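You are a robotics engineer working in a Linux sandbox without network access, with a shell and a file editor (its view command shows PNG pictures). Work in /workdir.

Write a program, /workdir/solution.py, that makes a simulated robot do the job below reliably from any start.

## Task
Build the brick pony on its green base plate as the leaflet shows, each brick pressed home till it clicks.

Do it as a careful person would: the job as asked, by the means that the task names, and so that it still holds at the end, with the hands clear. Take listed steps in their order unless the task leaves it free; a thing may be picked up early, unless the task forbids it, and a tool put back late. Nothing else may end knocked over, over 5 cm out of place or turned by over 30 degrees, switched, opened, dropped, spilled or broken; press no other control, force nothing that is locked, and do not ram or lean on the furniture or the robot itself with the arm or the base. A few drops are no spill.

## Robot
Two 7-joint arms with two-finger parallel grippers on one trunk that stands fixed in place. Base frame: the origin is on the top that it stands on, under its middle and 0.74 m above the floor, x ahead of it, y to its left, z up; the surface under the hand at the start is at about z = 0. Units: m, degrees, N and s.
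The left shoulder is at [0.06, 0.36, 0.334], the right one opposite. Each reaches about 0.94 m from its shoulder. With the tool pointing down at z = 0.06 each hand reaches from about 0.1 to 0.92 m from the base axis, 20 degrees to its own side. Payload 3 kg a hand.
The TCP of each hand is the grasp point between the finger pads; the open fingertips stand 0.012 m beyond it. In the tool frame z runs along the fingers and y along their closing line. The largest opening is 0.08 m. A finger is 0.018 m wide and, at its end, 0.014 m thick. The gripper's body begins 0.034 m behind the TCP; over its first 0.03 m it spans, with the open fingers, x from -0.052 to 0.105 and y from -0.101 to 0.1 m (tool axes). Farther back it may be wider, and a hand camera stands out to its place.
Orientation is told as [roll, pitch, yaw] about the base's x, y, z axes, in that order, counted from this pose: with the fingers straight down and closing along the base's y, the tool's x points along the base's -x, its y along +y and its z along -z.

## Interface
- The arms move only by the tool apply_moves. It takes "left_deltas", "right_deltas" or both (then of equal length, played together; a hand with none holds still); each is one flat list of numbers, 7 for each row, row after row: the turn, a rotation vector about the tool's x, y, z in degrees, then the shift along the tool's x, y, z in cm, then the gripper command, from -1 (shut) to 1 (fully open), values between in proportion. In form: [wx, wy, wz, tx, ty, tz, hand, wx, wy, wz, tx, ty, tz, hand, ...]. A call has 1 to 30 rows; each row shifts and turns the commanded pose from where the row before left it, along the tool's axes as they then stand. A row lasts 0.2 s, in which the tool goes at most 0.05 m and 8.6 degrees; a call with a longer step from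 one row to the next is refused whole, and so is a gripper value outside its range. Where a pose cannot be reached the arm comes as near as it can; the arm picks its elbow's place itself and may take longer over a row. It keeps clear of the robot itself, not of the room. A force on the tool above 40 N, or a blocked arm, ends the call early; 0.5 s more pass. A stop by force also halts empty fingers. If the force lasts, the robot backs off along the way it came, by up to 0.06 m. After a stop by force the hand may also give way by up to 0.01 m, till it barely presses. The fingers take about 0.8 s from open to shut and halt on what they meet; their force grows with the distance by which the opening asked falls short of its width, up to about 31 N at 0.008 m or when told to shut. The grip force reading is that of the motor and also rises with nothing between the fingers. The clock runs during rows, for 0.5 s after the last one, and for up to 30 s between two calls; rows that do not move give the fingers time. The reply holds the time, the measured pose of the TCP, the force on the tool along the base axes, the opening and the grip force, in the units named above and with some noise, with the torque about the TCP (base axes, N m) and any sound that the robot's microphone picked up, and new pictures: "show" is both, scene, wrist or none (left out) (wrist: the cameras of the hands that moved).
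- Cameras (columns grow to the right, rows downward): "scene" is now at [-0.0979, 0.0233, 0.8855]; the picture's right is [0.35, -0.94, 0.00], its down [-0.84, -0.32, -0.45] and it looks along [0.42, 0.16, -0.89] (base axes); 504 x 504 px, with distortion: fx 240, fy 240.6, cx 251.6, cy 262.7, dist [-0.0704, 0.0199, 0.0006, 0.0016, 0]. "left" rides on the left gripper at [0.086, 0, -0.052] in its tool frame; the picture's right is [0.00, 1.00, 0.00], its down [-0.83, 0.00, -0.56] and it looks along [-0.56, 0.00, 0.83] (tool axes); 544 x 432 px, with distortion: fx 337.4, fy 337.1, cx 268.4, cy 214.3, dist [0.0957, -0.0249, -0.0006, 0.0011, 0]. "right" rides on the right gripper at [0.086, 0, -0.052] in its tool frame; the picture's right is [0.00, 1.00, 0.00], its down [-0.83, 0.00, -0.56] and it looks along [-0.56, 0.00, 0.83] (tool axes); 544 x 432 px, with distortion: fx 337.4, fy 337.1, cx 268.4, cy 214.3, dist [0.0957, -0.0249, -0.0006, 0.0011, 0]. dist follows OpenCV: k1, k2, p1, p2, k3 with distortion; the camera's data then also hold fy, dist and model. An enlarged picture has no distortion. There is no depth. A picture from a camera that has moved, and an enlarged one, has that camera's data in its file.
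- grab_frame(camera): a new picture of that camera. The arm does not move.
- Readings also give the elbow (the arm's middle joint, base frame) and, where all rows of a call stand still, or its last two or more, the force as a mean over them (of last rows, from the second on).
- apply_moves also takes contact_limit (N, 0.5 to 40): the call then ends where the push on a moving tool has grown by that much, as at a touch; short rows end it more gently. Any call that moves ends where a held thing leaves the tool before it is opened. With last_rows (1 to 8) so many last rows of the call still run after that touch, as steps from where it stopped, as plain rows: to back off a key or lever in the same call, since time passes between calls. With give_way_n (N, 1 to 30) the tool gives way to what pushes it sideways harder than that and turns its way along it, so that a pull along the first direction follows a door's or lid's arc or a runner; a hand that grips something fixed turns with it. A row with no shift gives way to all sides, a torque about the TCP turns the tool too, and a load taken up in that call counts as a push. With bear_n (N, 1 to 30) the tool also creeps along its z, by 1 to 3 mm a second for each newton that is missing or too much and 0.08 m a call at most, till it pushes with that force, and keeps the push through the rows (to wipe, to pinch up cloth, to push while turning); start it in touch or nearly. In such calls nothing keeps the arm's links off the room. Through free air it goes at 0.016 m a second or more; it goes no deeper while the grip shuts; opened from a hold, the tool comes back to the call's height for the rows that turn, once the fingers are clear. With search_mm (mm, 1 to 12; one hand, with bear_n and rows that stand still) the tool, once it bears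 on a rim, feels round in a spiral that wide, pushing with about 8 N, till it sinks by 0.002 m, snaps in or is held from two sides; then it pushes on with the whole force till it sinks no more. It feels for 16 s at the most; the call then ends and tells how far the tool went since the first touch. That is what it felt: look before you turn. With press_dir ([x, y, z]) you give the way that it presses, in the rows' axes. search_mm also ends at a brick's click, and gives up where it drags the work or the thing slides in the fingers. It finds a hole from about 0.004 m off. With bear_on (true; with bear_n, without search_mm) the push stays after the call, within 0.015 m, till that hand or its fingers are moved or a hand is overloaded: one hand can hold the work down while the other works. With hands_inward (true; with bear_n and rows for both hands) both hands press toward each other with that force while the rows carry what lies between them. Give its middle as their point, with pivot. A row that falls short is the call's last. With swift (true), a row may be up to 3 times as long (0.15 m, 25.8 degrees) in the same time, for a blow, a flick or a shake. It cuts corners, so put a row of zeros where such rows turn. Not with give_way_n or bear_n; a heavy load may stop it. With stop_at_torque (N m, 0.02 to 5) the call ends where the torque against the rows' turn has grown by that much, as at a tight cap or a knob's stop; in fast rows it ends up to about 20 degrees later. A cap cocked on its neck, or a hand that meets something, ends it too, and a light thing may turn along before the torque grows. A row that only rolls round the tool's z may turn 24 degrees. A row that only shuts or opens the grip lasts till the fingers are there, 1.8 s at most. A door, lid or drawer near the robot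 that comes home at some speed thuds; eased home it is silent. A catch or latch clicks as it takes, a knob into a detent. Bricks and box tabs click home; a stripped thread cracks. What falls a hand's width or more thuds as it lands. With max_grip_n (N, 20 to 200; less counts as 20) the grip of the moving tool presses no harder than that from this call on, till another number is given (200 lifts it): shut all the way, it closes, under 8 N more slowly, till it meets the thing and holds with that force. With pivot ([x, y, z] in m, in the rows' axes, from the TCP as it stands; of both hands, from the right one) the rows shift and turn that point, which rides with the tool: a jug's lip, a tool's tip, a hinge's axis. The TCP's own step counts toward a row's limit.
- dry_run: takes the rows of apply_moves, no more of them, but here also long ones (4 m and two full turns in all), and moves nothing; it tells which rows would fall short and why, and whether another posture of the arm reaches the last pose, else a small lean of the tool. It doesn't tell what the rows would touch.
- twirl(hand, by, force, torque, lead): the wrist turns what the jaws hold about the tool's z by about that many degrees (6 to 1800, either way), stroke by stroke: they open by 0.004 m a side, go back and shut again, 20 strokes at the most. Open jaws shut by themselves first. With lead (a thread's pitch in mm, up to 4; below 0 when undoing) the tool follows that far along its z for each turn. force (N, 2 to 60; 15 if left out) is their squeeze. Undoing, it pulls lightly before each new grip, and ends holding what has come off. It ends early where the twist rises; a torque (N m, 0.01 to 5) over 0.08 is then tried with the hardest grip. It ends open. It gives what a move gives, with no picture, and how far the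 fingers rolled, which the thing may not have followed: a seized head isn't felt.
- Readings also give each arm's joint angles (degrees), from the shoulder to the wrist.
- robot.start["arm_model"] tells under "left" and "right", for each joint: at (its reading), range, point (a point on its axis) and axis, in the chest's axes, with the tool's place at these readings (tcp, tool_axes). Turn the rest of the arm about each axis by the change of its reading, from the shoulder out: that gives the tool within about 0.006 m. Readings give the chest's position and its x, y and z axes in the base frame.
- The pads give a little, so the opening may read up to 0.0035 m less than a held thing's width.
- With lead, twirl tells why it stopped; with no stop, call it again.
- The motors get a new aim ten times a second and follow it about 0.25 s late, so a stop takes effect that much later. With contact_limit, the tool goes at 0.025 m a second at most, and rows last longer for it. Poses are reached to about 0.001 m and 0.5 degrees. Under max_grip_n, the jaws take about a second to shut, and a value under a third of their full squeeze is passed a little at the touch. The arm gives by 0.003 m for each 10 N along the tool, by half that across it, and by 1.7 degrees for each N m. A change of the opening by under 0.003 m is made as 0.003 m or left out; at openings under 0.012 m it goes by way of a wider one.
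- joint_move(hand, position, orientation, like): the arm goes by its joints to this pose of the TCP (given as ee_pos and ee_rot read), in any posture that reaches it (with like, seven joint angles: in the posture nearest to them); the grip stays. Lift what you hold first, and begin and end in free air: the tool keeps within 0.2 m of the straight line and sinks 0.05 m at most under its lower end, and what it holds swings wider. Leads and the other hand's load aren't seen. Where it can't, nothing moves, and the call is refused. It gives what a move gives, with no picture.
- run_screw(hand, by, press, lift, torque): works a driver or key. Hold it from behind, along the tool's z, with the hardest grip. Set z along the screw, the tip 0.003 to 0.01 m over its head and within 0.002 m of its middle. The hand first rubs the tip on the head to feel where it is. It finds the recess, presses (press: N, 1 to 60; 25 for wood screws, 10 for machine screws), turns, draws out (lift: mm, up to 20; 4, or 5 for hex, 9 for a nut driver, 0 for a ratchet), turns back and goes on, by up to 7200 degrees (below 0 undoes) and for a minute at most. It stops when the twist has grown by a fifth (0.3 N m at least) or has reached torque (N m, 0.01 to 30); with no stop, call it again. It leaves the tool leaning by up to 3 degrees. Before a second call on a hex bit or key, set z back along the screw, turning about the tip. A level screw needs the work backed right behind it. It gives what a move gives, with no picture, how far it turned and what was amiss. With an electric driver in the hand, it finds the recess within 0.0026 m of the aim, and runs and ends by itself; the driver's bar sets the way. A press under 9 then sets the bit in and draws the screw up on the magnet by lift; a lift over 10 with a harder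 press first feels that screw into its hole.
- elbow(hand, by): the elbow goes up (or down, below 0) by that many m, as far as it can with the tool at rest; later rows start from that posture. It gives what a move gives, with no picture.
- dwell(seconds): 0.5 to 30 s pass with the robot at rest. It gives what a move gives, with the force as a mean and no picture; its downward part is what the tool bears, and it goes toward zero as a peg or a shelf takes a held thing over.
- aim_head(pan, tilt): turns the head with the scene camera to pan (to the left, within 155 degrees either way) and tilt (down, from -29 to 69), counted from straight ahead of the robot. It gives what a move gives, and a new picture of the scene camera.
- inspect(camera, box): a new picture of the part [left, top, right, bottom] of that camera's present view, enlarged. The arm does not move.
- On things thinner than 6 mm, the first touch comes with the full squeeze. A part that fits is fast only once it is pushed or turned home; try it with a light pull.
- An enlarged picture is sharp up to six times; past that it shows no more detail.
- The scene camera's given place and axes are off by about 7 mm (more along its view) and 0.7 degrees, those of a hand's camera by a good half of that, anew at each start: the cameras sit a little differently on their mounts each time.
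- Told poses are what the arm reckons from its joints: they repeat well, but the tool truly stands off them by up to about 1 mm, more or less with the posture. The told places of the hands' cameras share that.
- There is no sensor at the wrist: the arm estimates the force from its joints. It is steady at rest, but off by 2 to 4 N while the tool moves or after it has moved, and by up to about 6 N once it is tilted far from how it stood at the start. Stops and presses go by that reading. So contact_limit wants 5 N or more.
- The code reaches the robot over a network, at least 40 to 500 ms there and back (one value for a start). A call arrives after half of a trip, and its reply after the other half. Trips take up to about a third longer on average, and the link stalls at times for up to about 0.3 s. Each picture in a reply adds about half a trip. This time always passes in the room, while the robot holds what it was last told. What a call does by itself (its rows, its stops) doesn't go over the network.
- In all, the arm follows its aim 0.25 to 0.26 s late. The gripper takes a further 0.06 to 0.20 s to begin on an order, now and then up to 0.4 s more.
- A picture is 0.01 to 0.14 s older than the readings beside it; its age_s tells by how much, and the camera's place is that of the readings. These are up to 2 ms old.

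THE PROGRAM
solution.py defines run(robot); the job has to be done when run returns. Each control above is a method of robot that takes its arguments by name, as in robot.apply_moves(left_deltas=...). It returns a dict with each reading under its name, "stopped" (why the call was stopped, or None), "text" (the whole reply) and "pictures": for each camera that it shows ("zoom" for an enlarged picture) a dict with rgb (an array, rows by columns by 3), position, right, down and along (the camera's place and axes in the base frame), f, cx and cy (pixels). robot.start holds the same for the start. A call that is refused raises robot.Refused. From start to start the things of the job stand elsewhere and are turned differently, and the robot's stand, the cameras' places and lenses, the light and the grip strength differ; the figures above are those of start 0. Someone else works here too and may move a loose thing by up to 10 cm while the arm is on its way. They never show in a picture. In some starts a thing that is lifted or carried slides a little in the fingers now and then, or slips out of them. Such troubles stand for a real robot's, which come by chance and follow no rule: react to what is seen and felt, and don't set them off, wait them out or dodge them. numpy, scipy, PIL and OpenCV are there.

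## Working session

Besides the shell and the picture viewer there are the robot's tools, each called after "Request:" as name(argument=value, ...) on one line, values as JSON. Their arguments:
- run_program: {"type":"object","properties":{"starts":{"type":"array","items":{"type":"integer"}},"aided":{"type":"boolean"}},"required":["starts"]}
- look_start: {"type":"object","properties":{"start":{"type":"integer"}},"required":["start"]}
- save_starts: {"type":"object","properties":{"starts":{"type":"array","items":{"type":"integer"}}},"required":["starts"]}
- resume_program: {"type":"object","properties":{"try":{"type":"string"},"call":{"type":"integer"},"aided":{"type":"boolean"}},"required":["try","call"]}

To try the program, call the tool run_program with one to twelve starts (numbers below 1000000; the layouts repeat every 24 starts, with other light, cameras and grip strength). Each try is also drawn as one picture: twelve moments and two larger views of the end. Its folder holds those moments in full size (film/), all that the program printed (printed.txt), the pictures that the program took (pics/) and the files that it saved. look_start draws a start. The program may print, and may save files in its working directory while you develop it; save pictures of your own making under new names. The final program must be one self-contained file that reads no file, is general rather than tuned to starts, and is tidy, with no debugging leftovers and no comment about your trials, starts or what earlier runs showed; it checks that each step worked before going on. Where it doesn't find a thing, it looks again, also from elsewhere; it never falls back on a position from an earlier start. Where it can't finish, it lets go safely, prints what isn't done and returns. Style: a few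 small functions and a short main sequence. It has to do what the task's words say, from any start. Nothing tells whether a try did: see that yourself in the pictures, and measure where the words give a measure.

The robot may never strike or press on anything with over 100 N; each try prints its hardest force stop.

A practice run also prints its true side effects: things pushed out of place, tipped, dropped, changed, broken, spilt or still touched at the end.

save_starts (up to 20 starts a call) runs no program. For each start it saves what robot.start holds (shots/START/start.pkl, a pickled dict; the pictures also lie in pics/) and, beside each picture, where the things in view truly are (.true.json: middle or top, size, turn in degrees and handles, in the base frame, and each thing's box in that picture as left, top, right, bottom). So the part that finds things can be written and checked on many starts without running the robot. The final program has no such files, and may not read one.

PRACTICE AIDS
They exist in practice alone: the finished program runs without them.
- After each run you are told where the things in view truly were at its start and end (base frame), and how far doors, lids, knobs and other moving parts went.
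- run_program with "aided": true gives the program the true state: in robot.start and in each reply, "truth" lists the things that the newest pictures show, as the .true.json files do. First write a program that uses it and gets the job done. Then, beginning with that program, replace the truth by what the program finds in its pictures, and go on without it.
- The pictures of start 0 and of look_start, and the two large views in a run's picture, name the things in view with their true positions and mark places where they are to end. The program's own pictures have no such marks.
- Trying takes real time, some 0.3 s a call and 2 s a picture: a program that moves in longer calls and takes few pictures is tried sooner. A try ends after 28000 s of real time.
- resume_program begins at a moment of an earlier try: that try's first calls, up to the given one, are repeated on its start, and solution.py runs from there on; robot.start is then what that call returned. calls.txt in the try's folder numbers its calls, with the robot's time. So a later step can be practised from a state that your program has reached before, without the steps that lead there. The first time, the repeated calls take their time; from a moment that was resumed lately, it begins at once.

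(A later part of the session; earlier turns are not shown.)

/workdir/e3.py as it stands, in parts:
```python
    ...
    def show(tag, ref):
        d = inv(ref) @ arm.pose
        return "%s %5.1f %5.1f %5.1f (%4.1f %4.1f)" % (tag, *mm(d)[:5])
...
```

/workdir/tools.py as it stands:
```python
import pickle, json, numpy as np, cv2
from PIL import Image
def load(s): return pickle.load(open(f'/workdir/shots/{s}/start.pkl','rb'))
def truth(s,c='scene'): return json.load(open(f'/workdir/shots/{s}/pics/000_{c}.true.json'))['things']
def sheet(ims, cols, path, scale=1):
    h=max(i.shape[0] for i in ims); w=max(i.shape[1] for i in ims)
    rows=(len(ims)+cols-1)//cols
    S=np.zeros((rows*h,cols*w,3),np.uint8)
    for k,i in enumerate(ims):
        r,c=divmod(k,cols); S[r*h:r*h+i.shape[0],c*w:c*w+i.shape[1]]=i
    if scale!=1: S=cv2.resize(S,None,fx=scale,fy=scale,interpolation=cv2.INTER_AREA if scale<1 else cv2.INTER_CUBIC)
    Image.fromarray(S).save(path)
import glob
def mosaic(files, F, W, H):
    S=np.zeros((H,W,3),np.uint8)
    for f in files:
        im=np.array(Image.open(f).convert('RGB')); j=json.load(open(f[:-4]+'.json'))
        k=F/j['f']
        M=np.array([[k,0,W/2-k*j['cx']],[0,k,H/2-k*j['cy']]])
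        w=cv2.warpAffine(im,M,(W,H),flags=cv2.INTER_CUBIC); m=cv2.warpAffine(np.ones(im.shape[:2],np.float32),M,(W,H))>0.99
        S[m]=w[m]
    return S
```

```bash
cd /workdir; cat dbg.py show.py t14.py fake.py; ls runs | tail -30
```

```text
from tools import *
import cv2, numpy as np
def draw(view, items, scale=2, crop=None):
    im=cv2.resize(view.rgb,None,fx=scale,fy=scale,interpolation=cv2.INTER_CUBIC)
    for it in items:
        at=it[0]; col=it[1] if len(it)>1 else (255,0,0)
        for p in (at+0.5)*scale-0.5:
            if np.abs(p).max()<1e4: cv2.circle(im,(int(p[0]*16),int(p[1]*16)),14,col,-1,cv2.LINE_AA,4)
        if len(it)>2 and len(at): cv2.putText(im,it[2],tuple(int(x) for x in (at.min(0))*scale),0,0.45,(255,255,0),1)
    if crop is not None: im=im[crop[1]*scale:crop[3]*scale,crop[0]*scale:crop[2]*scale]
    return im
def survey(s): return pickle.load(open(f'/workdir/runs/{"009" if s<12 else "010"}_start{s}/out.pkl','rb'))
def pic(r): return list(r['pictures'].values())[0]
import glob, solution as S
def load_k(run,k):
    d=pickle.load(open(f'/workdir/runs/{run}/k{k:03d}.pkl','rb'))
    if 'pose' in d:
        parts=[S.prism(np.array([0,sign*(d['gap']/2+y),z]),0.0105,half,height)@S.inv(d['pose']) for sign in (-1,1) for y,z,half,height in ((0.0075,-0.013,0.0075,0.022),(0.018,0.005,0.012,0.035))]
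        d['view']=S.View(d['picture'],d['pose']@d['camera'] if 'camera' in d else S.camera_of(d['picture'])@d['mount_error'],parts)
    d['pony']=S.joined([S.MODELS['base']]+[S.moved(S.MODELS[S.STEPS[i].shape],S.STEPS[i].slot) for i in d['done']])
    return d
def seen_ks(run):
    import re
    return [int(m) for m in re.findall(r'\[(\d+) \d+\] seen',open(f'/workdir/runs/{run}/printed.txt').read())]
import sys, pickle, numpy as np
from tools import sheet
d=sys.argv[1]; ims=[pickle.load(open(f'runs/{d}/k{int(k):03d}.pkl','rb'))['picture']['rgb'] for k in sys.argv[2:]]
sheet(ims,min(3,len(ims)),'v/show.png')
import solution as S, time, pickle, numpy as np, sys
from fake import Fake
LAY=pickle.load(open('layouts.pkl','rb')); LEAF=pickle.load(open('leaf.pkl','rb'))
S.log=lambda *a:None
def pick(b,take):
    take.arm.load=S.Found(take.piece.colour,take.piece.shape,S.inv(take.hold),50); b.loose.remove(take.piece); n[0]+=1
def set_down(b,arm,avoid=()):
    p=arm.load; T,j=S.parking_for(b,arm,p,S.inv(p.pose),b.things(steps=S.STEPS)+list(avoid)); b.loose.append(S.replace(p,pose=T)); arm.load=None; n[1]+=1
def slide(b,arm,hand,j,shift): b.plate=S.pose(shift)@b.plate; msg.append('slide %s %s lean %.0f after %d'%(arm.side,shift.round(2),S.mm(hand)[4],n[1]))
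def mount(b,arm,step): b.done.append(step); arm.load=None
S.pick,S.set_down,S.slide_plate,S.mount=pick,set_down,slide,mount
def rec(b): raise S.Trouble('rec')
S.recover=rec
for s in map(int,sys.argv[1:]):
    b=S.Bench(Fake(S,s)); t=time.time(); n=[0,0]; msg=[]
    b.upright=list(S.LEAFLET.solids@S.inv(LEAF[s]))
    L=LAY[s]; pl=[p for p in L if p[1]=='base']; b.plate=pl[0][2] if pl else S.pose((.072,.21,0),8)
    b.loose=S.merged([S.Found(*p,50) for p in L if p[1]!='base'])
    try:
        while not S.place_plate(b): assert n[0]<30
        k=n[1]
        while not S.clear_round_plate(b): assert n[0]<30
        msg.append('cleared %d'%(n[1]-k))
        for st in S.STEPS:
            if not [p for p in b.loose if (p.colour,p.shape)==(st.colour,st.shape)]: b.done.append(st); continue
            k=0
            while not S.build(b,st):
                k+=1
                if k>4: raise S.Trouble('loop %s %s'%(st.colour,st.shape))
    except S.Trouble as e: msg.append('TROUBLE %s at %d'%(e,len(b.done)))
    print(s,'relays',n[1],msg,'%.0fs'%(time.time()-t),flush=True)
"""A kinematic stand-in for the robot, for checking the planner offline."""
import numpy as np
from tools import load
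class Fake:
    class Refused(Exception): pass
    def __init__(s,S,n):
        s.S=S; s.start=load(n); s.state=dict(s.start); s.ch={k:S.Chain(s.start,k) for k in ('left','right')}
    def set(s,k,H,q):
        S=s.S; q,m=s.ch[k].solve(H[None],q[None]); H=s.ch[k].forward(q)[0][0]
        s.state[k+'_ee_pos']=H[:3,3]; s.state[k+'_ee_rot']=S.Rotation.from_matrix(H[:3,:3]).as_euler('xyz',degrees=True); s.state[k+'_joint angles']=np.degrees(q[0])
    def apply_moves(s,**kw):
        S=s.S; k='left' if 'left_deltas' in kw else 'right'; H=S.pose(s.state[k+'_ee_pos'],*s.state[k+'_ee_rot'][::-1])
        for r in np.reshape(kw[k+'_deltas'],(-1,7)):
            assert np.linalg.norm(r[:3])<8.6 and np.linalg.norm(r[3:6])<5,r
            H=H@S.nudge(np.r_[r[3:6]/100*S.TO_TOOL,np.radians(r[:3])*S.TO_TOOL]); s.set(k,H,np.radians(s.state[k+'_joint angles'])); s.state['t']+=0.2
        s.state[k+'_finger_gap']=(r[6]+1)*0.04; s.state['t']+=0.5
        return dict(s.state)
    def dry_run(s,**kw):
        assert len(list(kw.values())[0])<=210; return {'text':'ok'}
010_start16
010_start17
010_start18
010_start19
010_start20
010_start21
010_start22
010_start23
011_start1
012_start1
013_start1
014_start1
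015_start1
016_start22
017_start22
018_start12
018_start17
018_start22
019_start0
019_start12
019_start17
019_start19
019_start22
019_start3
020_start0
020_start12
020_start17
020_start19
020_start22
020_start3
```

```bash
cd /workdir && grep -v "  push\|  miss\|colours\|^\[.*\] plate\|held\|grip\|piece \[" runs/020_start12/printed.txt | cut -c1-220 | tail -40; echo ------; grep -v "  push\|  miss\|colours\|held\|grip\|piece \[" runs/020_start17/printed.txt | cut -c1-220 | sed -n '60,200p' | grep -v "^\[.*\] plate" | head -80
```

```text
[230 2215] missing {('white', 'peg'): 1} False
[231 2224] missing {('white', 'peg'): 1} False
[232 2231] missing {('white', 'peg'): 1} False
[233 2236] missing {('white', 'peg'): 1} False
[234 2242] missing {('white', 'peg'): 1} False
[235 2254] missing {('white', 'peg'): 1} False
[236 2260] missing {('white', 'peg'): 1} False
[237 2266] missing {('white', 'peg'): 1} False
[238 2272] missing {('white', 'peg'): 1} False
[239 2283] missing {('white', 'peg'): 1} False
[240 2289] missing {('white', 'peg'): 1} False
[241 2295] missing {('white', 'peg'): 1} False
[242 2301] missing {('white', 'peg'): 1} False
[243 2307] missing {('white', 'peg'): 1} False
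[244 2319] missing {('white', 'peg'): 1} False
[245 2329] missing {('white', 'peg'): 1} False
[246 2336] missing {('white', 'peg'): 1} False
[247 2342] missing {('white', 'peg'): 1} False
[248 2348] missing {('white', 'peg'): 1} False
[249 2360] missing {('white', 'peg'): 1} False
[250 2366] missing {('white', 'peg'): 1} False
[251 2372] missing {('white', 'peg'): 1} False
[252 2377] missing {('white', 'peg'): 1} False
[253 2384] set down [340.     0.     0.     0.     0.   -37.64]
[253 2407] missing {} False
[254 2412] missing {} False
[255 2420] missing {} False
[256 2428] missing {} False
[257 2433] missing {} False
[258 2439] missing {} False
[259 2451] missing {} False
[260 2457] missing {} False
[263 2505] short [-0.55 -0.97  3.17 -0.04 -0.3   0.14] [0.6  0.1  1.95]
[265 2517] === step 19 white peg
[266 2517] pick white peg right [340.     0.    18.     0.     0.   142.36] hold [ 0.  0. 18.  0.  0. 90.]
[268 2547] swung? [ 1.33  0.05 -0.4   0.11  0.64 -0.03] 0.60 0.57
[268 2547] TROUBLE the pony is not where it was
Not done: the pony is not where it was
[268 2561] short [-1.28 -2.36 -2.68 -0.2   0.4  -0.1 ] [1.34 0.62 1.54]
done 19 3 ..................................................................................................................................................................................................................
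------
[50 455] short [ 1.01  0.03  3.9  -0.    0.1  -0.  ] [ 1.2 -1.9  1.1]
[50 456] === step 7 white 2x3
[51 456] pick white 2x3 left [417.28 -23.07  18.     0.     0.   -96.04] hold [  7.   0.  18.   0.   0. 180.]
[54 486] short [ 0.66  0.5   3.34 -0.01 -0.04 -0.1 ] [-0.5 -1.2  6.1]
[55 493] told ['heard: click']
[56 494] seen 0 [-1.8 -1.   7.9]
[56 497] === step 8 blue 2x2
[57 497] pick blue 2x2 right [ 174.39 -425.94   22.82   -0.     56.    -36.32] hold [ -0.   -15.    22.82   0.    56.   -90.  ]
[57 511] short [-1.64  4.53  0.2   0.    0.    0.2 ] [-0.75 -1.87  0.53]
[58 526] set down [380.    20.     0.     0.     0.   139.63]
[58 542] === step 8 blue 2x2
[59 542] pick blue 2x2 left [380.    20.    18.     0.     0.   -40.37] hold [  0.   0.  18.   0.   0. 180.]
[62 583] told ['heard: click']
[63 584] seen 0 [-0.5  0.6  7. ]
[63 587] === step 9 white 2x2
[64 587] pick white 2x2 left [316.11 385.    18.    -0.    15.   -16.56] hold [  0.   0.  18.   0.  15. -90.]
[65 604] set down [360.   -20.     0.     0.     0.    73.26]
[65 615] === step 9 white 2x2
[66 615] pick white 2x2 left [ 360.    -20.     18.      0.      0.   -106.74] hold [  0.   0.  18.   0.   0. 180.]
[69 644] told ['heard: click']
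[70 644] seen 0 [ 0.6 -3.1  7.5]
[70 647] === step 10 pink slope
[71 647] pick pink slope left [428.68 294.66  18.    -0.     0.    31.88] hold [-6.  0. 18.  0.  0.  0.]
[74 680] told ['heard: click']
[75 681] seen 0 [-2.2 -1.2  5.9]
[75 684] === step 11 yellow tile
[76 684] pick yellow tile right [ 463.25 -111.14   13.2    -0.     -0.     23.94] hold [  0.    0.   13.2   0.    0.  -15. ]
[77 715] set down [380.   -20.     0.     0.     0.    96.66]
[77 726] === step 11 yellow tile
[78 726] pick yellow tile left [380.   -20.    13.2    0.     0.   -83.34] hold [  0.    0.   13.2   0.    0.  180. ]
[78 737] short [-1.19 -2.47 -1.72  0.3  -0.1  -0.2 ] [-0.86 -1.27 -0.35]
[82 779] told ['heard: click']
[83 780] seen 0 [-1.2 -1.5  7.5]
[83 783] === step 12 white 2x2
[84 783] pick white 2x2 left [ 363.26 -412.9    18.     -0.     15.     94.11] hold [ 0.  0. 18. -0. 15. 90.]
[84 783] fly left [ 362.34 -399.99   66.3    -0.     15.     94.11] h 6 slack -0.010 ends 0.009
[85 807] set down [ 360.    -20.      0.      0.      0.   -106.75]
[85 824] === step 12 white 2x2
[86 824] pick white 2x2 left [ 360.    -20.     18.      0.      0.   -106.75] hold [  0.   0.  18.   0.   0. 180.]
[89 852] told ['heard: click']
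[90 853] seen 0 [-1.3  2.   7. ]
[90 856] === step 13 white 2x3
[91 856] pick white 2x3 left [300.34  60.26  18.    -0.    -0.   -99.02] hold [ -7.   0.  18.   0.   0. 180.]
[94 881] told ['heard: pop']
[94 883] told ['heard: click, click']
[95 884] seen 0 [-0.5  0.1  6.5]
[95 886] === step 14 white 1x2
[96 886] pick white 1x2 left [ 138.38 -195.14   18.      0.     -0.   -151.65] hold [  0.   0.  18.   0.   0. 180.]
[96 886] fly left [ 138.38 -195.14   68.      0.     -0.   -151.65] h 0 slack -0.013 ends 0.004
[96 886] dry left hand would fall short: row 11, 12, 13, 14, 15, 16 (row 11: the arm would meet the other arm; short by 0.017 m and 7.0 degrees; no clear posture reaches the last pose from here; it does with the tool tur
[96 890] TROUBLE it found no way there; nothing moved
[100 924] === step 14 white 1x2
[101 924] pick white 1x2 left [ 138.38 -195.14   18.     -0.      0.     28.35] hold [  0.   0.  18.   0.   0. 180.]
[101 938] fly left [ 138.38 -195.14   68.     -0.      0.     28.35] h 0 slack -0.008 ends 0.000
[101 938] dry left hand would fall short: row 21, 22, 23, 24, 25, 26 (row 21: the arm would meet the other arm; short by 0.014 m and 0.0 degrees; no clear posture reaches the last pose from here; it does with the tool tu
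[101 940] TROUBLE it found no way there; nothing moved
[105 979] === step 14 white 1x2
[106 979] pick white 1x2 left [ 138.38 -195.14   18.     -0.     15.     28.35] hold [ 0.  0. 18.  0. 15.  0.]
[107 1013] set down [340.     0.     0.     0.     0.   -51.59]
[107 1027] === step 14 white 1x2
[108 1027] pick white 1x2 left [340.     0.    18.     0.     0.   -51.59] hold [  0.   0.  18.   0.   0. 180.]
[111 1049] told ['heard: click']
[112 1050] seen 0 [-1.6  0.9  6. ]
[112 1053] === step 15 pink slope
[113 1053] pick pink slope right [154.73 118.06  18.    -0.    15.    17.22] hold [ -4.   0.  18.   0.  15. 180.]
[113 1080] short [ 0.93 -2.13 -3.27 -0.18  0.1  -0.07] [-0.5 -0.2  0.1]
[114 1086] set down [ 340.      0.      0.      0.      0.   -127.56]
[114 1096] === step 15 pink slope
[115 1096] pick pink slope left [ 343.66    4.76   18.      0.      0.   -127.56] hold [-6.  0. 18.  0.  0.  0.]
[117 1132] told ['heard: pop']
[117 1132] short [ -3.97  -0.16 -10.65  -0.21   0.02  -0.32] [-2.1 -3.  19.1]
[117 1133] told ['stopped in row 3 (left hand): the force on the tool passed its limit at 40 N (the readings are from after the stop); the commanded pose is now the measured one']
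[117 1133] TROUBLE the left hand did not get to its place: stopped in row 3 (left hand): the force on the tool passed its limit at 40 N (the readings are from after the stop); the commanded pose is now the measured one
[118 1135] set down [340.    0.    0.    0.    0.  -51.7]
[121 1178] === step 15 pink slope
[122 1178] pick pink slope left [336.28   4.71  18.     0.     0.   -51.7 ] hold [-6.  0. 18.  0.  0.  0.]
[122 1204] short [-1.56 -2.74 -1.61  0.2   0.1  -0.3 ] [ 0.2 -1.1  0.9]
[124 1217] short [ -2.82  -2.13 -11.9   -0.18   0.01  -0.01] [ 0.8 -2.3 26.4]
[124 1218] short [ 2.22  2.23  9.69  0.02 -0.09  0.09] [-0.7 -1.3  7.9]
[125 1219] TROUBLE the pony is not where it was
```

```bash
cd /workdir && grep -n "^\[11[5-7] \|^\[12[2-5] \|^\[9[1-4] " runs/020_start17/printed.txt | cut -c1-200; python show.py 020_start17 116 117 118 123 124 125; grep "^\[14[4-9] " runs/020_start12/printed.txt | cut -c1-200
```

```text
280:[91 856] pick white 2x3 left [300.34  60.26  18.    -0.    -0.   -99.02] hold [ -7.   0.  18.   0.   0. 180.]
281:[92 864] piece [-0.42 -1.95 -0.   -0.   -0.    0.  ] 0.84
282:[92 864] colours {'white': 0.25}
283:[92 868] grip 0.0308 [ 0.3   0.86  0.    0.2   0.1  -0.08] [-1.53 -1.29  0.94]
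284:[93 875] held [ 0.72 -0.1  -0.07 -0.06  0.28  0.05] 0.75
285:[93 875] plate [ 0.93 -0.08 -0.17  0.08 -0.68  0.27] 0.77 near [-0.27 -0.02 -0.01] 0.54
286:[94 877] plate [-0.66  0.15 -0.64  0.12 -0.55 -0.05] 0.78 near [-0.04 -0.01 -0.05] 0.57
287:[94 879]   miss 1 [-0.15 -0.07 -0.4 ] 0.01 [ 0.16 -0.32] [ 0.6 -1.4  2.1]
288:[94 880]   push [-0.12  0.22  3.8   0.06 -0.32  0.09] [ 0.5 -0.1  5.1]
289:[94 881] told ['heard: pop']
290:[94 881]   push [-0.44  0.08  3.59  0.06 -0.22 -0.01] [-0.1  0.7  9. ]
291:[94 882]   push [-0.52 -0.03  1.8   0.06 -0.32 -0.01] [-0.8  1.5 10. ]
292:[94 883] told ['heard: click, click']
293:[94 883]   push [-0.43 -0.05  0.37 -0.04 -0.02 -0.01] [-1.3  0.2 11.6]
335:[115 1096] pick pink slope left [ 343.66    4.76   18.      0.      0.   -127.56] hold [-6.  0. 18.  0.  0.  0.]
336:[116 1119] piece [-0.7   0.6  -0.    0.    0.    0.27] 0.79
337:[116 1119] colours {'white': 0.0, 'pink': 0.96}
338:[116 1123] grip 0.0308 [-0.04 -0.34  0.2  -0.3   0.1  -0.3 ] [ 0.4  -1.66  1.15]
339:[117 1129] held [ 0.39  0.06 -0.09  0.03  0.18  0.14] 0.78
340:[117 1129] plate [ 0.08 -0.36 -0.04  0.27 -0.59 -0.16] 0.76 near [-0.03  0.05  0.02] 0.76
341:[117 1132] told ['heard: pop']
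342:[117 1132] short [ -3.97  -0.16 -10.65  -0.21   0.02  -0.32] [-2.1 -3.  19.1]
343:[117 1133] told ['stopped in row 3 (left hand): the force on the tool passed its limit at 40 N (the readings are from after the stop); the commanded pose is now the measured one']
344:[117 1133] TROUBLE the left hand did not get to its place: stopped in row 3 (left hand): the force on the tool passed its limit at 40 N (the readings are from after the stop); the commanded pose i
348:[122 1178] pick pink slope left [336.28   4.71  18.     0.     0.   -51.7 ] hold [-6.  0. 18.  0.  0.  0.]
349:[122 1204] short [-1.56 -2.74 -1.61  0.2   0.1  -0.3 ] [ 0.2 -1.1  0.9]
350:[123 1205] piece [ 0.02 -0.02 -0.    0.   -0.   -0.46] 0.81
351:[123 1205] colours {'white': 0.0, 'pink': 0.97}
352:[123 1208] grip 0.0308 [ 0.48  0.12 -0.7   0.2  -0.3   0.26] [-0.28  0.65  1.4 ]
353:[124 1215] held [ 0.57 -0.11 -0.07  0.05  0.18  0.42] 0.82
354:[124 1215] plate [ 1.08 -1.75 -0.28  0.03 -0.48 -0.08] 0.72 near [-0.16  0.01 -0.  ] 0.50
355:[124 1217] short [ -2.82  -2.13 -11.9   -0.18   0.01  -0.01] [ 0.8 -2.3 26.4]
356:[124 1218] short [ 2.22  2.23  9.69  0.02 -0.09  0.09] [-0.7 -1.3  7.9]
357:[125 1219] plate [ 4.6  -0.32  2.39 -0.    0.19  0.24] 0.43
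358:[125 1219] TROUBLE the pony is not where it was
[144 1460] plate [0.05 0.25 0.36 0.54 0.3  0.01] 0.73 near [ 0.04 -0.04 -0.03] 0.69
[144 1464]   miss 1 [-0.22 -0.09 -0.31] -0.00 [ 0.   -0.32] [-1.8  0.9 -0.2]
[144 1465]   push [-0.13 -0.42  3.11  0.   -0.32  0.07] [-1.3  0.9  1.6]
[144 1466]   push [-0.13 -0.39  2.81  0.1  -0.32  0.07] [-2.4  1.2  4.4]
[144 1468]   push [-0.03 -0.38  2.11  0.1  -0.32  0.07] [-2.3  1.   5.2]
[144 1469]   push [ 0.08 -0.37  0.82  0.1  -0.32  0.07] [-2.2  0.9  5.7]
[144 1470] told ['heard: click']
[144 1470]   push [-0.04 -0.3  -0.09  0.1  -0.32  0.07] [-1.9  1.   5.3]
[145 1471] seen 0 [-2.   1.   5.2]
[145 1475] === step 19 white peg
[146 1475] pick white peg right [182.88 182.62  18.    -0.     0.    -0.16] hold [  0.   0.  18.   0.   0. -90.]
[146 1487] fly right [182.88 182.62  68.    -0.     0.    -0.16] h 0 slack -0.017 ends 0.026
[146 1501] told ['heard: pop, pop, pop']
[146 1501] short [-4.02  0.08 -0.68  0.1   0.3   0.44] [1.3 0.4 0.7]
[147 1502] piece [ 1.91  0.79  0.    0.   -0.   -0.73] 0.76
[147 1502] colours {'white': 0.24}
[147 1507] grip 0.015 [-0.4   0.16 -0.6   0.4   0.2   0.2 ] [1.78 0.82 1.35]
[147 1508] fly right [349.07 222.25 196.6    0.4    0.2  -12.23] h 0 slack -0.009 ends 0.007
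[148 1513] swung? [ 0.5  -0.11 -0.36 -0.    0.92  0.12] 0.63 0.61
[148 1513] held [ 0.11 -0.12 -0.09  0.03  0.07 -0.  ] 0.61
[148 1513] plate [-5.03 -1.99  0.05 -0.28 -0.02 -0.75] 0.08
[148 1513] TROUBLE the pony is not where it was
[149 1518] missing {('white', 'peg'): 1} False
```

View /workdir/v/show.png

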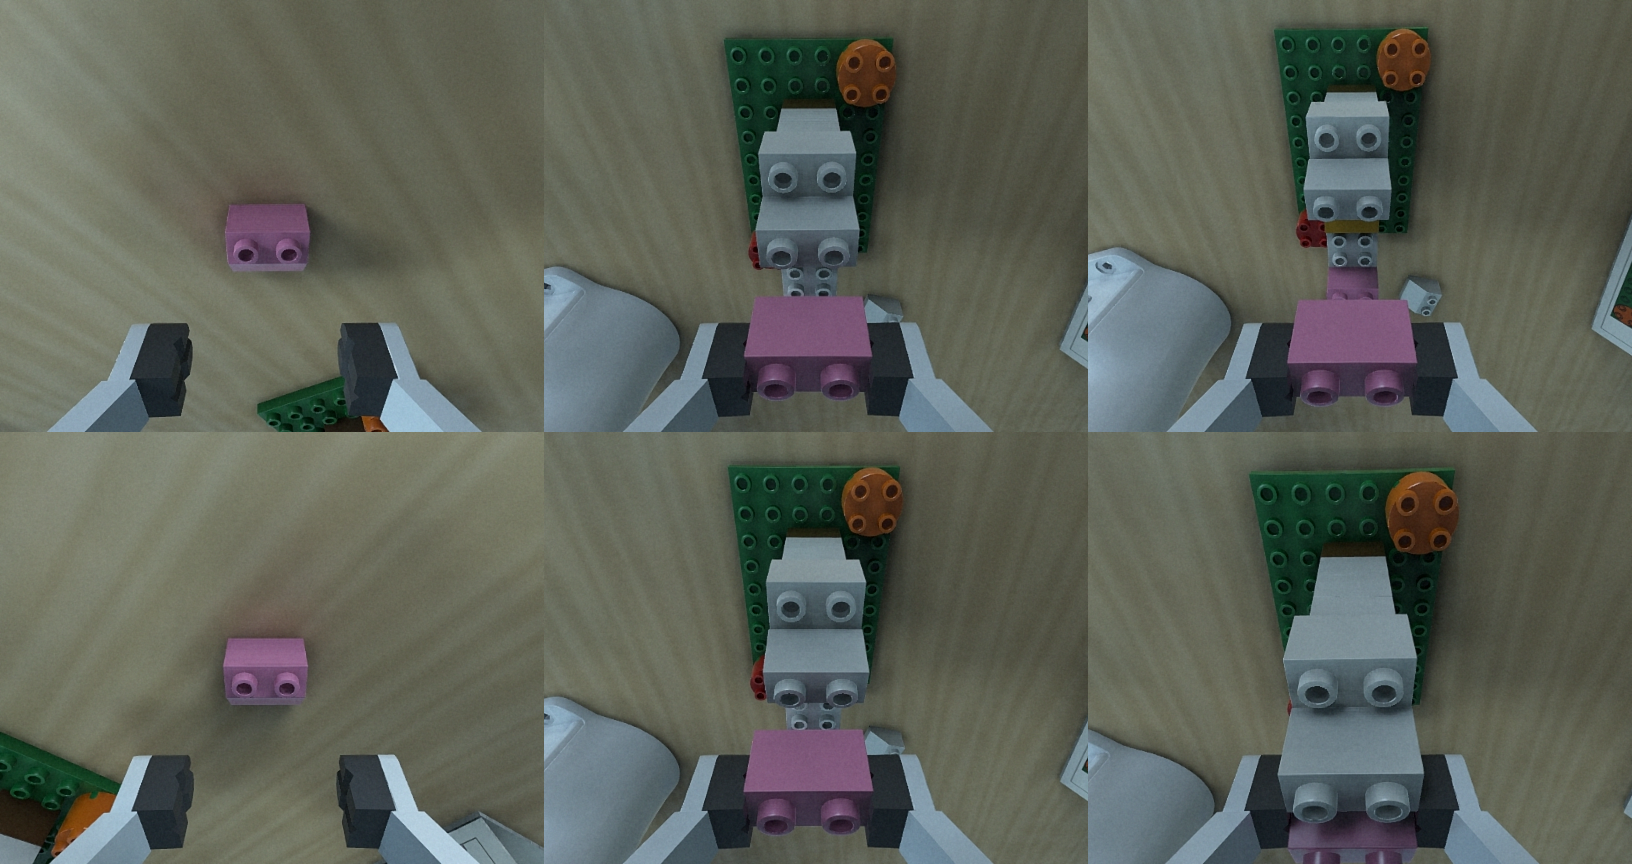

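```bash
cd /workdir
grep -n "fly\|dry\|TROUBLE\|told \['[^h]" runs/020_start22/printed.txt | cut -c1-420 | head -14; echo; grep -n "fly\|dry\|TROUBLE\|told \['[^h]" runs/020_start3/printed.txt | cut -c1-420 | head -20; grep "pick" runs/020_start22/printed.txt | tail -2;  grep "pick" runs/020_start3/printed.txt | tail -4
```

```text
232:[77 601] fly left [ 232.96  -77.69   49.33   -0.1    50.9  -100.74] h 1 slack -0.012 ends 0.034
297:[96 762] fly right [132.26 179.92  68.    -0.    -0.   109.81] h 0 slack -0.005 ends 0.018
301:[97 781] fly right [420.78  10.87 171.3   -0.1   -0.    40.75] h 3 slack -0.006 ends 0.007
302:[97 781] dry right hand would fall short: row 1, 2, 3, 4, 5 (row 1: the arm would meet the other arm; short by 0.011 m and 0.0 degrees; another posture of the arm reaches the last pose)
306:[97 784] TROUBLE the right hand did not get to its place: None
310:[97 788] TROUBLE the right hand did not get to its place: None
314:[97 792] TROUBLE the right hand did not get to its place: None
318:[97 795] TROUBLE the right hand did not get to its place: None
320:[97 795] fly right [ 150. -700.  380.    0.    0.  -75.] h 3 slack -0.005 ends 0.013
321:[97 795] dry right hand would fall short: row 1, 2, 3, 4, 5 (row 1: the arm would meet the other arm; short by 0.02 m and 0.0 degrees; another posture of the arm reaches the last pose)

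114:[52 398] fly right [ 453.73  197.06   66.3     0.     15.   -137.56] h 7 slack -0.013 ends 0.027
154:[64 496] dry right hand would fall short: row 9, 10, 11, 12, 13, 14 (row 9: the arm would meet the other arm; short by 0.027 m and 5.0 degrees; no clear posture reaches the last pose from here; it does with the tool turned by [3.0, 15.0, 0.0] degrees about the ba
155:[64 501] TROUBLE it found no way there; nothing moved
264:[97 757] fly left [  36.79 -153.9    62.15   -0.     28.     -2.97] h 2 slack -0.002 ends 0.000
265:[97 757] dry left hand would fall short: row 13, 14, 15 (row 13: the arm would meet the robot's body; short by 0.005 m and 0.0 degrees; no clear posture reaches the last pose from here; it does with the tool turned by [-13.0, 1.0, 7.0] degrees about the base axes
266:[97 761] TROUBLE it found no way there; nothing moved
271:[100 771] fly left [ -16.76 -159.1    57.4     0.     38.   -167.97] h 1 slack -0.070 ends -0.047
272:[100 771] dry left hand would fall short: row 10, 11, 12, 13, 14, 15, 16, 17, 18, 19, 20 (row 10: the arm would meet the other arm; short by 0.035 m and 9.0 degrees; no clear posture reaches the last pose from here; it does with the tool turned by [-12.0, -2.0, -9
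273:[100 778] TROUBLE it found no way there; nothing moved
277:[104 798] fly left [  -9.61 -157.58   62.15    0.     28.   -167.97] h 2 slack -0.062 ends 0.015
278:[104 798] dry left hand would fall short: row 13, 14, 15, 16, 17, 18, 19, 20, 21, 22, 23, 24, 25 (row 13: the arm would meet the other arm; short by 0.025 m and 11.0 degrees; no clear posture reaches the last pose from here; it does with the tool turned by [-13.0,
279:[104 806] TROUBLE it found no way there; nothing moved
283:[108 830] fly left [  24.2  -159.73   66.3    -0.     15.    -32.97] h 1 slack -0.009 ends 0.005
284:[108 830] dry left hand would fall short: row 10, 11, 12, 13, 14, 15, 16 (row 10: the arm would meet the robot's body; short by 0.034 m and 4.0 degrees; no clear posture reaches the last pose from here; it does with the tool turned by [-12.0, 8.0, 4.0] degrees abo
285:[108 838] TROUBLE it found no way there; nothing moved
[90 708] pick white 1x2 left [438.95 317.2   18.     0.     0.    56.71] hold [ 0.  0. 18.  0.  0.  0.]
[96 750] pick pink slope right [132.26 179.92  18.    -0.    -0.   109.81] hold [ -6.   0.  18.   0.   0. 180.]
[97 757] pick white 2x2 left [  13.34 -152.69   18.     -0.     28.     -2.97] hold [ 0.  0. 18.  0. 28.  0.]
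[100 771] pick white 2x2 left [  13.34 -152.69   18.      0.     38.   -167.97] hold [   0.    0.   18.    0.   38. -165.]
[104 798] pick white 2x2 left [  13.34 -152.69   18.      0.     28.   -167.97] hold [   0.    0.   18.    0.   28. -165.]
[108 830] pick white 2x2 left [  13.34 -152.69   18.     -0.     15.    -32.97] hold [  0.   0.  18.   0.  15. -30.]
```

```bash
cd /workdir && ls runs/015_start1; ls *.py; sed -n 1,80p e3.py; python - <<'E'
import pickle,json
s=pickle.load(open('shots/0/start.pkl','rb'))
print(json.dumps(s['arm_model']['left'],default=lambda x:x.tolist()))
E
```

```text
calls.txt
film.png
out.pkl
printed.txt
solution.py
dbg.py
e1.py
e2.py
e3.py
exp_common.py
fake.py
kin.py
maps.py
mot.py
p_arm.py
p_bench.py
p_debug.py
p_find.py
p_leaf.py
p_look.py
p_plan.py
p_task.py
p_vision.py
rect.py
show.py
solution.py
t1.py
t10.py
t11.py
t12.py
t13.py
t14.py
t15.py
t16.py
t17.py
t18.py
t19.py
t2.py
t20.py
t21.py
t22.py
t23.py
t24.py
t25.py
t26.py
t27.py
t28.py
t3.py
t4.py
t5.py
t6.py
t7.py
t8.py
t9.py
tools.py

def run(robot):
    bench = Bench(robot); BENCH.append(bench); bench.upright = []
    arm = bench.arms[0]; bench.park(bench.arms[1])
    def show(tag, ref):
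        d = inv(ref) @ arm.pose
        return "%s %5.1f %5.1f %5.1f (%4.1f %4.1f)" % (tag, *mm(d)[:5])
    for x, y in ((0.38, 0.0), (0.45, 0.3)):
        H = pose((x, y, 0.12), arm.bearing(np.array([x, y, 0.1])))
        bench.travel(arm, raised(H, 0.03)); arm.move(H, stride=0.008); ref = arm.pose
        print("at", x, y, show("goal", H))
        o = []
        for _ in range(3): arm.read(robot.dwell(seconds=2)); o.append(show("", ref))
        print("dwell", " |".join(o))
        for name, v in (("x", (1, 0, 0)), ("y", (0, 1, 0))):
            ref = arm.pose; o = []
            for sgn in [1] * 6 + [-1] * 8:
                arm.shift(ref[:3, :3] @ v * 0.0002 * sgn); o.append("%.1f/%.1f/%.1f" % tuple(mm(inv(ref) @ arm.pose)[:3]))
            print(name, " ".join(o))
        arm.shift(np.array([0, 0, -0.004])); ref = arm.pose; o = []
        for i in range(6):
            arm.shift(np.array([0, 0, -0.0015])); o.append("%.1f/%.1f/%.1f" % tuple(mm(inv(ref) @ arm.pose)[:3]))
        print("down", " ".join(o))
        for name, v in (("x", (1, 0, 0)), ("y", (0, 1, 0))):
            ref = arm.pose; o = []
            for sgn in [1] * 4 + [-1] * 5:
                arm.shift(ref[:3, :3] @ v * 0.0002 * sgn + [0, 0, -0.002]); o.append("%.1f/%.1f/%.1f" % tuple(mm(inv(ref) @ arm.pose)[:3]))
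            print("down+" + name, " ".join(o))
        for name, v in (("x", (1, 0, 0)), ("y", (0, 1, 0))):
            o = []
            for i, sgn in enumerate([0, 0, 1, 1, 1, 1, -1, -1, -1, -1]):
                back = np.array([-0.003, -0.003, 0.005]); step = ref[:3, :3] @ v * 0.0002 * sgn
                R = arm.pose[:3, :3]
                arm.send([row(np.r_[back, 0, 0, 0]), STILL, row(np.r_[-back / 2, 0, 0, 0]), row(np.r_[-back / 2 + step @ R, 0, 0, 0]), STILL])
                if i == 0: ref = arm.pose
                o.append("%.1f/%.1f/%.1f" % tuple(mm(inv(ref) @ arm.pose)[:3]))
            print("again+" + name, " ".join(o))
    print("." * 100)
{"at": [-17.8, -20.99, -0.39, 143.79, -0.18, 57.17, -18.05], "range": [[-164.0, 164.0], [-99.0, 99.0], [-164.0, 164.0], [6.0, 174.0], [-164.0, 164.0], [-33.0, 179.0], [-209.0, 119.0]], "point": [[0.06, 0.36, 0.0], [0.06, 0.36, 0.0], [-0.0478, 0.3254, 0.2951], [0.0254, 0.3495, 0.3246], [0.3746, 0.4637, 0.186], [0.3746, 0.4637, 0.186], [0.4584, 0.491, 0.079]], "axis": [[0.0, 0.0, -1.0], [-0.3056, 0.9521, 0.0], [0.3411, 0.1095, -0.9336], [-0.3117, 0.9502, -0.0024], [-0.7991, -0.2607, 0.5417], [-0.3101, 0.9507, 0.0002], [-0.0004, -0.0003, 1.0]], "slides": [false, false, false, false, false, false, false], "tcp": [0.4584, 0.491, -0.021], "tool_axes": [[-1.0, -0.0001, -0.0004], [-0.0001, 1.0, 0.0003], [0.0004, 0.0003, -1.0]]}
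```

```bash
cd /workdir && cat build.sh; grep -c "dry" runs/0{19,20}_start*/printed.txt; grep -A2 "dry" runs/019_start*/printed.txt | cut -c1-260 | head -20; grep -n "TROUBLE\|leaves\|left the\|slip" runs/019_start19/printed.txt runs/020_start19/printed.txt | cut -c1-260 | head; cat tools.py
```

```text
cat p_vision.py p_find.py p_leaf.py p_arm.py p_plan.py p_bench.py p_debug.py p_look.py p_task.py > solution.py
runs/019_start0/printed.txt:0
runs/019_start12/printed.txt:1
runs/019_start17/printed.txt:0
runs/019_start19/printed.txt:0
runs/019_start22/printed.txt:0
runs/019_start3/printed.txt:0
runs/020_start0/printed.txt:0
runs/020_start12/printed.txt:0
runs/020_start17/printed.txt:2
runs/020_start19/printed.txt:0
runs/020_start22/printed.txt:2
runs/020_start3/printed.txt:5
runs/019_start12/printed.txt:[21 184] dry right hand would fall short: row 10, 11, 12, 13, 14, 15, 16, 17, 18, 19, 20 (row 10: the arm would meet the other arm; short by 0.029 m and 8.0 degrees; another posture of the arm reaches the last pose)
runs/019_start12/printed.txt-[22 197] calib [215.73 321.76  -0.98  -0.41   0.44  79.74] 0.90
runs/019_start12/printed.txt-[22 197] mount right [ 0.   -0.01 -0.98  0.51  0.18  0.  ] [217.91 327.03  -0.     0.    -0.    79.64] 1.1
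runs/019_start19/printed.txt:189:[65 626] told ['stopped in row 4 (left hand): the held thing left the tool; the commanded pose is now the measured one']
runs/019_start19/printed.txt:190:[65 626] TROUBLE the left hand did not get to its place: stopped in row 4 (left hand): the held thing left the tool; the commanded pose is now the measured one
runs/019_start19/printed.txt:201:[69 678] told ['heard: thud', 'stopped in row 14 (right hand): the held thing left the tool; the commanded pose is now the measured one']
runs/019_start19/printed.txt:202:[69 678] TROUBLE the right hand did not get to its place: stopped in row 14 (right hand): the held thing left the tool; the commanded pose is now the measured one
runs/019_start19/printed.txt:216:[74 734] TROUBLE the left hand did not get to its place: None
runs/019_start19/printed.txt:343:[106 1143] TROUBLE the left hand did not get to its place: None
runs/019_start19/printed.txt:357:[110 1190] TROUBLE the left hand did not get to its place: None
runs/019_start19/printed.txt:413:[124 1364] TROUBLE the left hand did not get to its place: None
runs/019_start19/printed.txt:435:[130 1424] TROUBLE the left hand did not get to its place: None
runs/019_start19/printed.txt:450:[134 1477] TROUBLE the left hand did not get to its place: None
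import pickle, json, numpy as np, cv2
from PIL import Image
def load(s): return pickle.load(open(f'/workdir/shots/{s}/start.pkl','rb'))
def truth(s,c='scene'): return json.load(open(f'/workdir/shots/{s}/pics/000_{c}.true.json'))['things']
def sheet(ims, cols, path, scale=1):
    h=max(i.shape[0] for i in ims); w=max(i.shape[1] for i in ims)
    rows=(len(ims)+cols-1)//cols
    S=np.zeros((rows*h,cols*w,3),np.uint8)
    for k,i in enumerate(ims):
        r,c=divmod(k,cols); S[r*h:r*h+i.shape[0],c*w:c*w+i.shape[1]]=i
    if scale!=1: S=cv2.resize(S,None,fx=scale,fy=scale,interpolation=cv2.INTER_AREA if scale<1 else cv2.INTER_CUBIC)
    Image.fromarray(S).save(path)
import glob
def mosaic(files, F, W, H):
    S=np.zeros((H,W,3),np.uint8)
    for f in files:
        im=np.array(Image.open(f).convert('RGB')); j=json.load(open(f[:-4]+'.json'))
        k=F/j['f']
        M=np.array([[k,0,W/2-k*j['cx']],[0,k,H/2-k*j['cy']]])
        w=cv2.warpAffine(im,M,(W,H),flags=cv2.INTER_CUBIC); m=cv2.warpAffine(np.ones(im.shape[:2],np.float32),M,(W,H))>0.99
        S[m]=w[m]
    return S
```

```bash
cd /workdir && sed -n '183,204p' runs/019_start19/printed.txt | cut -c1-200; grep -n -B8 -A8 "left the tool" runs/020_start19/printed.txt | cut -c1-200; python - <<'E'
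import pickle,cv2,numpy as np
from tools import sheet
ims=[pickle.load(open(f'runs/020_start19/k{k:03d}.pkl','rb'))['picture']['rgb'] for k in (46,53)]
sheet([i[100:400,120:420] for i in ims],2,'v/show.png',2)
E
```

```text
[64 606] seen 0 [0.5 1.6 5.1]
[64 609] === step 11 yellow tile
[64 609] pick yellow tile left [118.92 -70.18  15.82  -0.    28.    16.71] hold [ 0.    0.   15.82  0.   28.    0.  ]
[65 620] piece [ 1.51 -0.18 -0.   -0.    0.   -0.45] 0.93
[65 620] colours {'yellow': 0.93}
[65 624] grip 0.0307 [ 0.44  0.1   0.1  -0.17  0.1  -0.05] [-0.89  1.93  1.37]
[65 626] told ['stopped in row 4 (left hand): the held thing left the tool; the commanded pose is now the measured one']
[65 626] TROUBLE the left hand did not get to its place: stopped in row 4 (left hand): the held thing left the tool; the commanded pose is now the measured one
[66 630] missing {('yellow', 'tile'): 1} True
[66 630] fly left [ 92.6  51.7 270.    0.   41.  -84. ] h 0 slack -0.039 ends -0.039
[67 637] missing {('yellow', 'tile'): 1} True
[67 637] fly left [330.58 -12.15 270.     0.    37.   -54.  ] h 0 slack -0.040 ends -0.040
[68 643] === step 11 yellow tile
[68 643] pick yellow tile right [131.31 -66.89  14.92  -0.    15.    16.56] hold [ 0.    0.   14.92  0.   15.    0.  ]
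[69 668] piece [ 1.25 -1.1  -0.   -0.    0.    0.19] 0.95
[69 668] colours {'yellow': 0.9}
[69 672] grip 0.0307 [ 0.28 -0.06 -0.36 -0.36 -0.2  -0.14] [ 0.91 -1.67 -0.52]
[69 674] set down [340.    60.     0.     0.     0.    21.47]
[69 678] told ['heard: thud', 'stopped in row 14 (right hand): the held thing left the tool; the commanded pose is now the measured one']
[69 678] TROUBLE the right hand did not get to its place: stopped in row 14 (right hand): the held thing left the tool; the commanded pose is now the measured one
[70 683] missing {('yellow', 'tile'): 1} True
[71 688] === step 11 yellow tile
67-[37 306] told ['heard: click']
68-[37 306]   push [-0.72 -0.11 -0.39 -0.26 -0.09 -0.1 ] [1.3 2.  8.6]
69-[38 308] seen 0 [1.1 0.5 6.4]
70-[38 311] === step 3 brown 2x2
71-[39 311] pick brown 2x2 left [468.34 258.38  18.     0.     0.    -8.22] hold [  0.   0.  18.   0.   0. 180.]
72-[40 319] piece [-1.44 -0.75 -0.    0.    0.   -0.1 ] 0.92
73-[40 319] colours {'white': 0.0, 'blue': 0.0, 'brown': 0.83}
74-[40 324] grip 0.0311 [-0.   -0.52  0.3   0.   -0.2  -0.08] [0.04 0.06 1.02]
75:[40 329] told ['stopped in row 12 (left hand): the held thing left the tool; the commanded pose is now the measured one']
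76:[40 329] TROUBLE the left hand did not get to its place: stopped in row 12 (left hand): the held thing left the tool; the commanded pose is now the measured one
77-[42 339] plate seen [ 297.01 -102.34   -0.41    0.17   -0.03   89.41] 0.8858438392326831 0.7068372004565465
78-[42 339] missing {('brown', '2x2'): 1} True
79-[43 346] missing {('brown', '2x2'): 1} True
80-[44 353] === step 3 brown 2x2
81-[45 353] pick brown 2x2 left [423.91  97.1   18.    -0.     0.   -59.04] hold [  0.   0.  18.   0.   0. 180.]
82-[46 366] piece [-2.28  1.35  0.   -0.    0.    0.13] 0.40
83-[46 366] TROUBLE the brown piece is not where it was
84-[48 376] plate seen [ 297.1  -102.7    -0.71    0.19    0.06   89.38] 0.8850531929203469 0.7055999503554327
```

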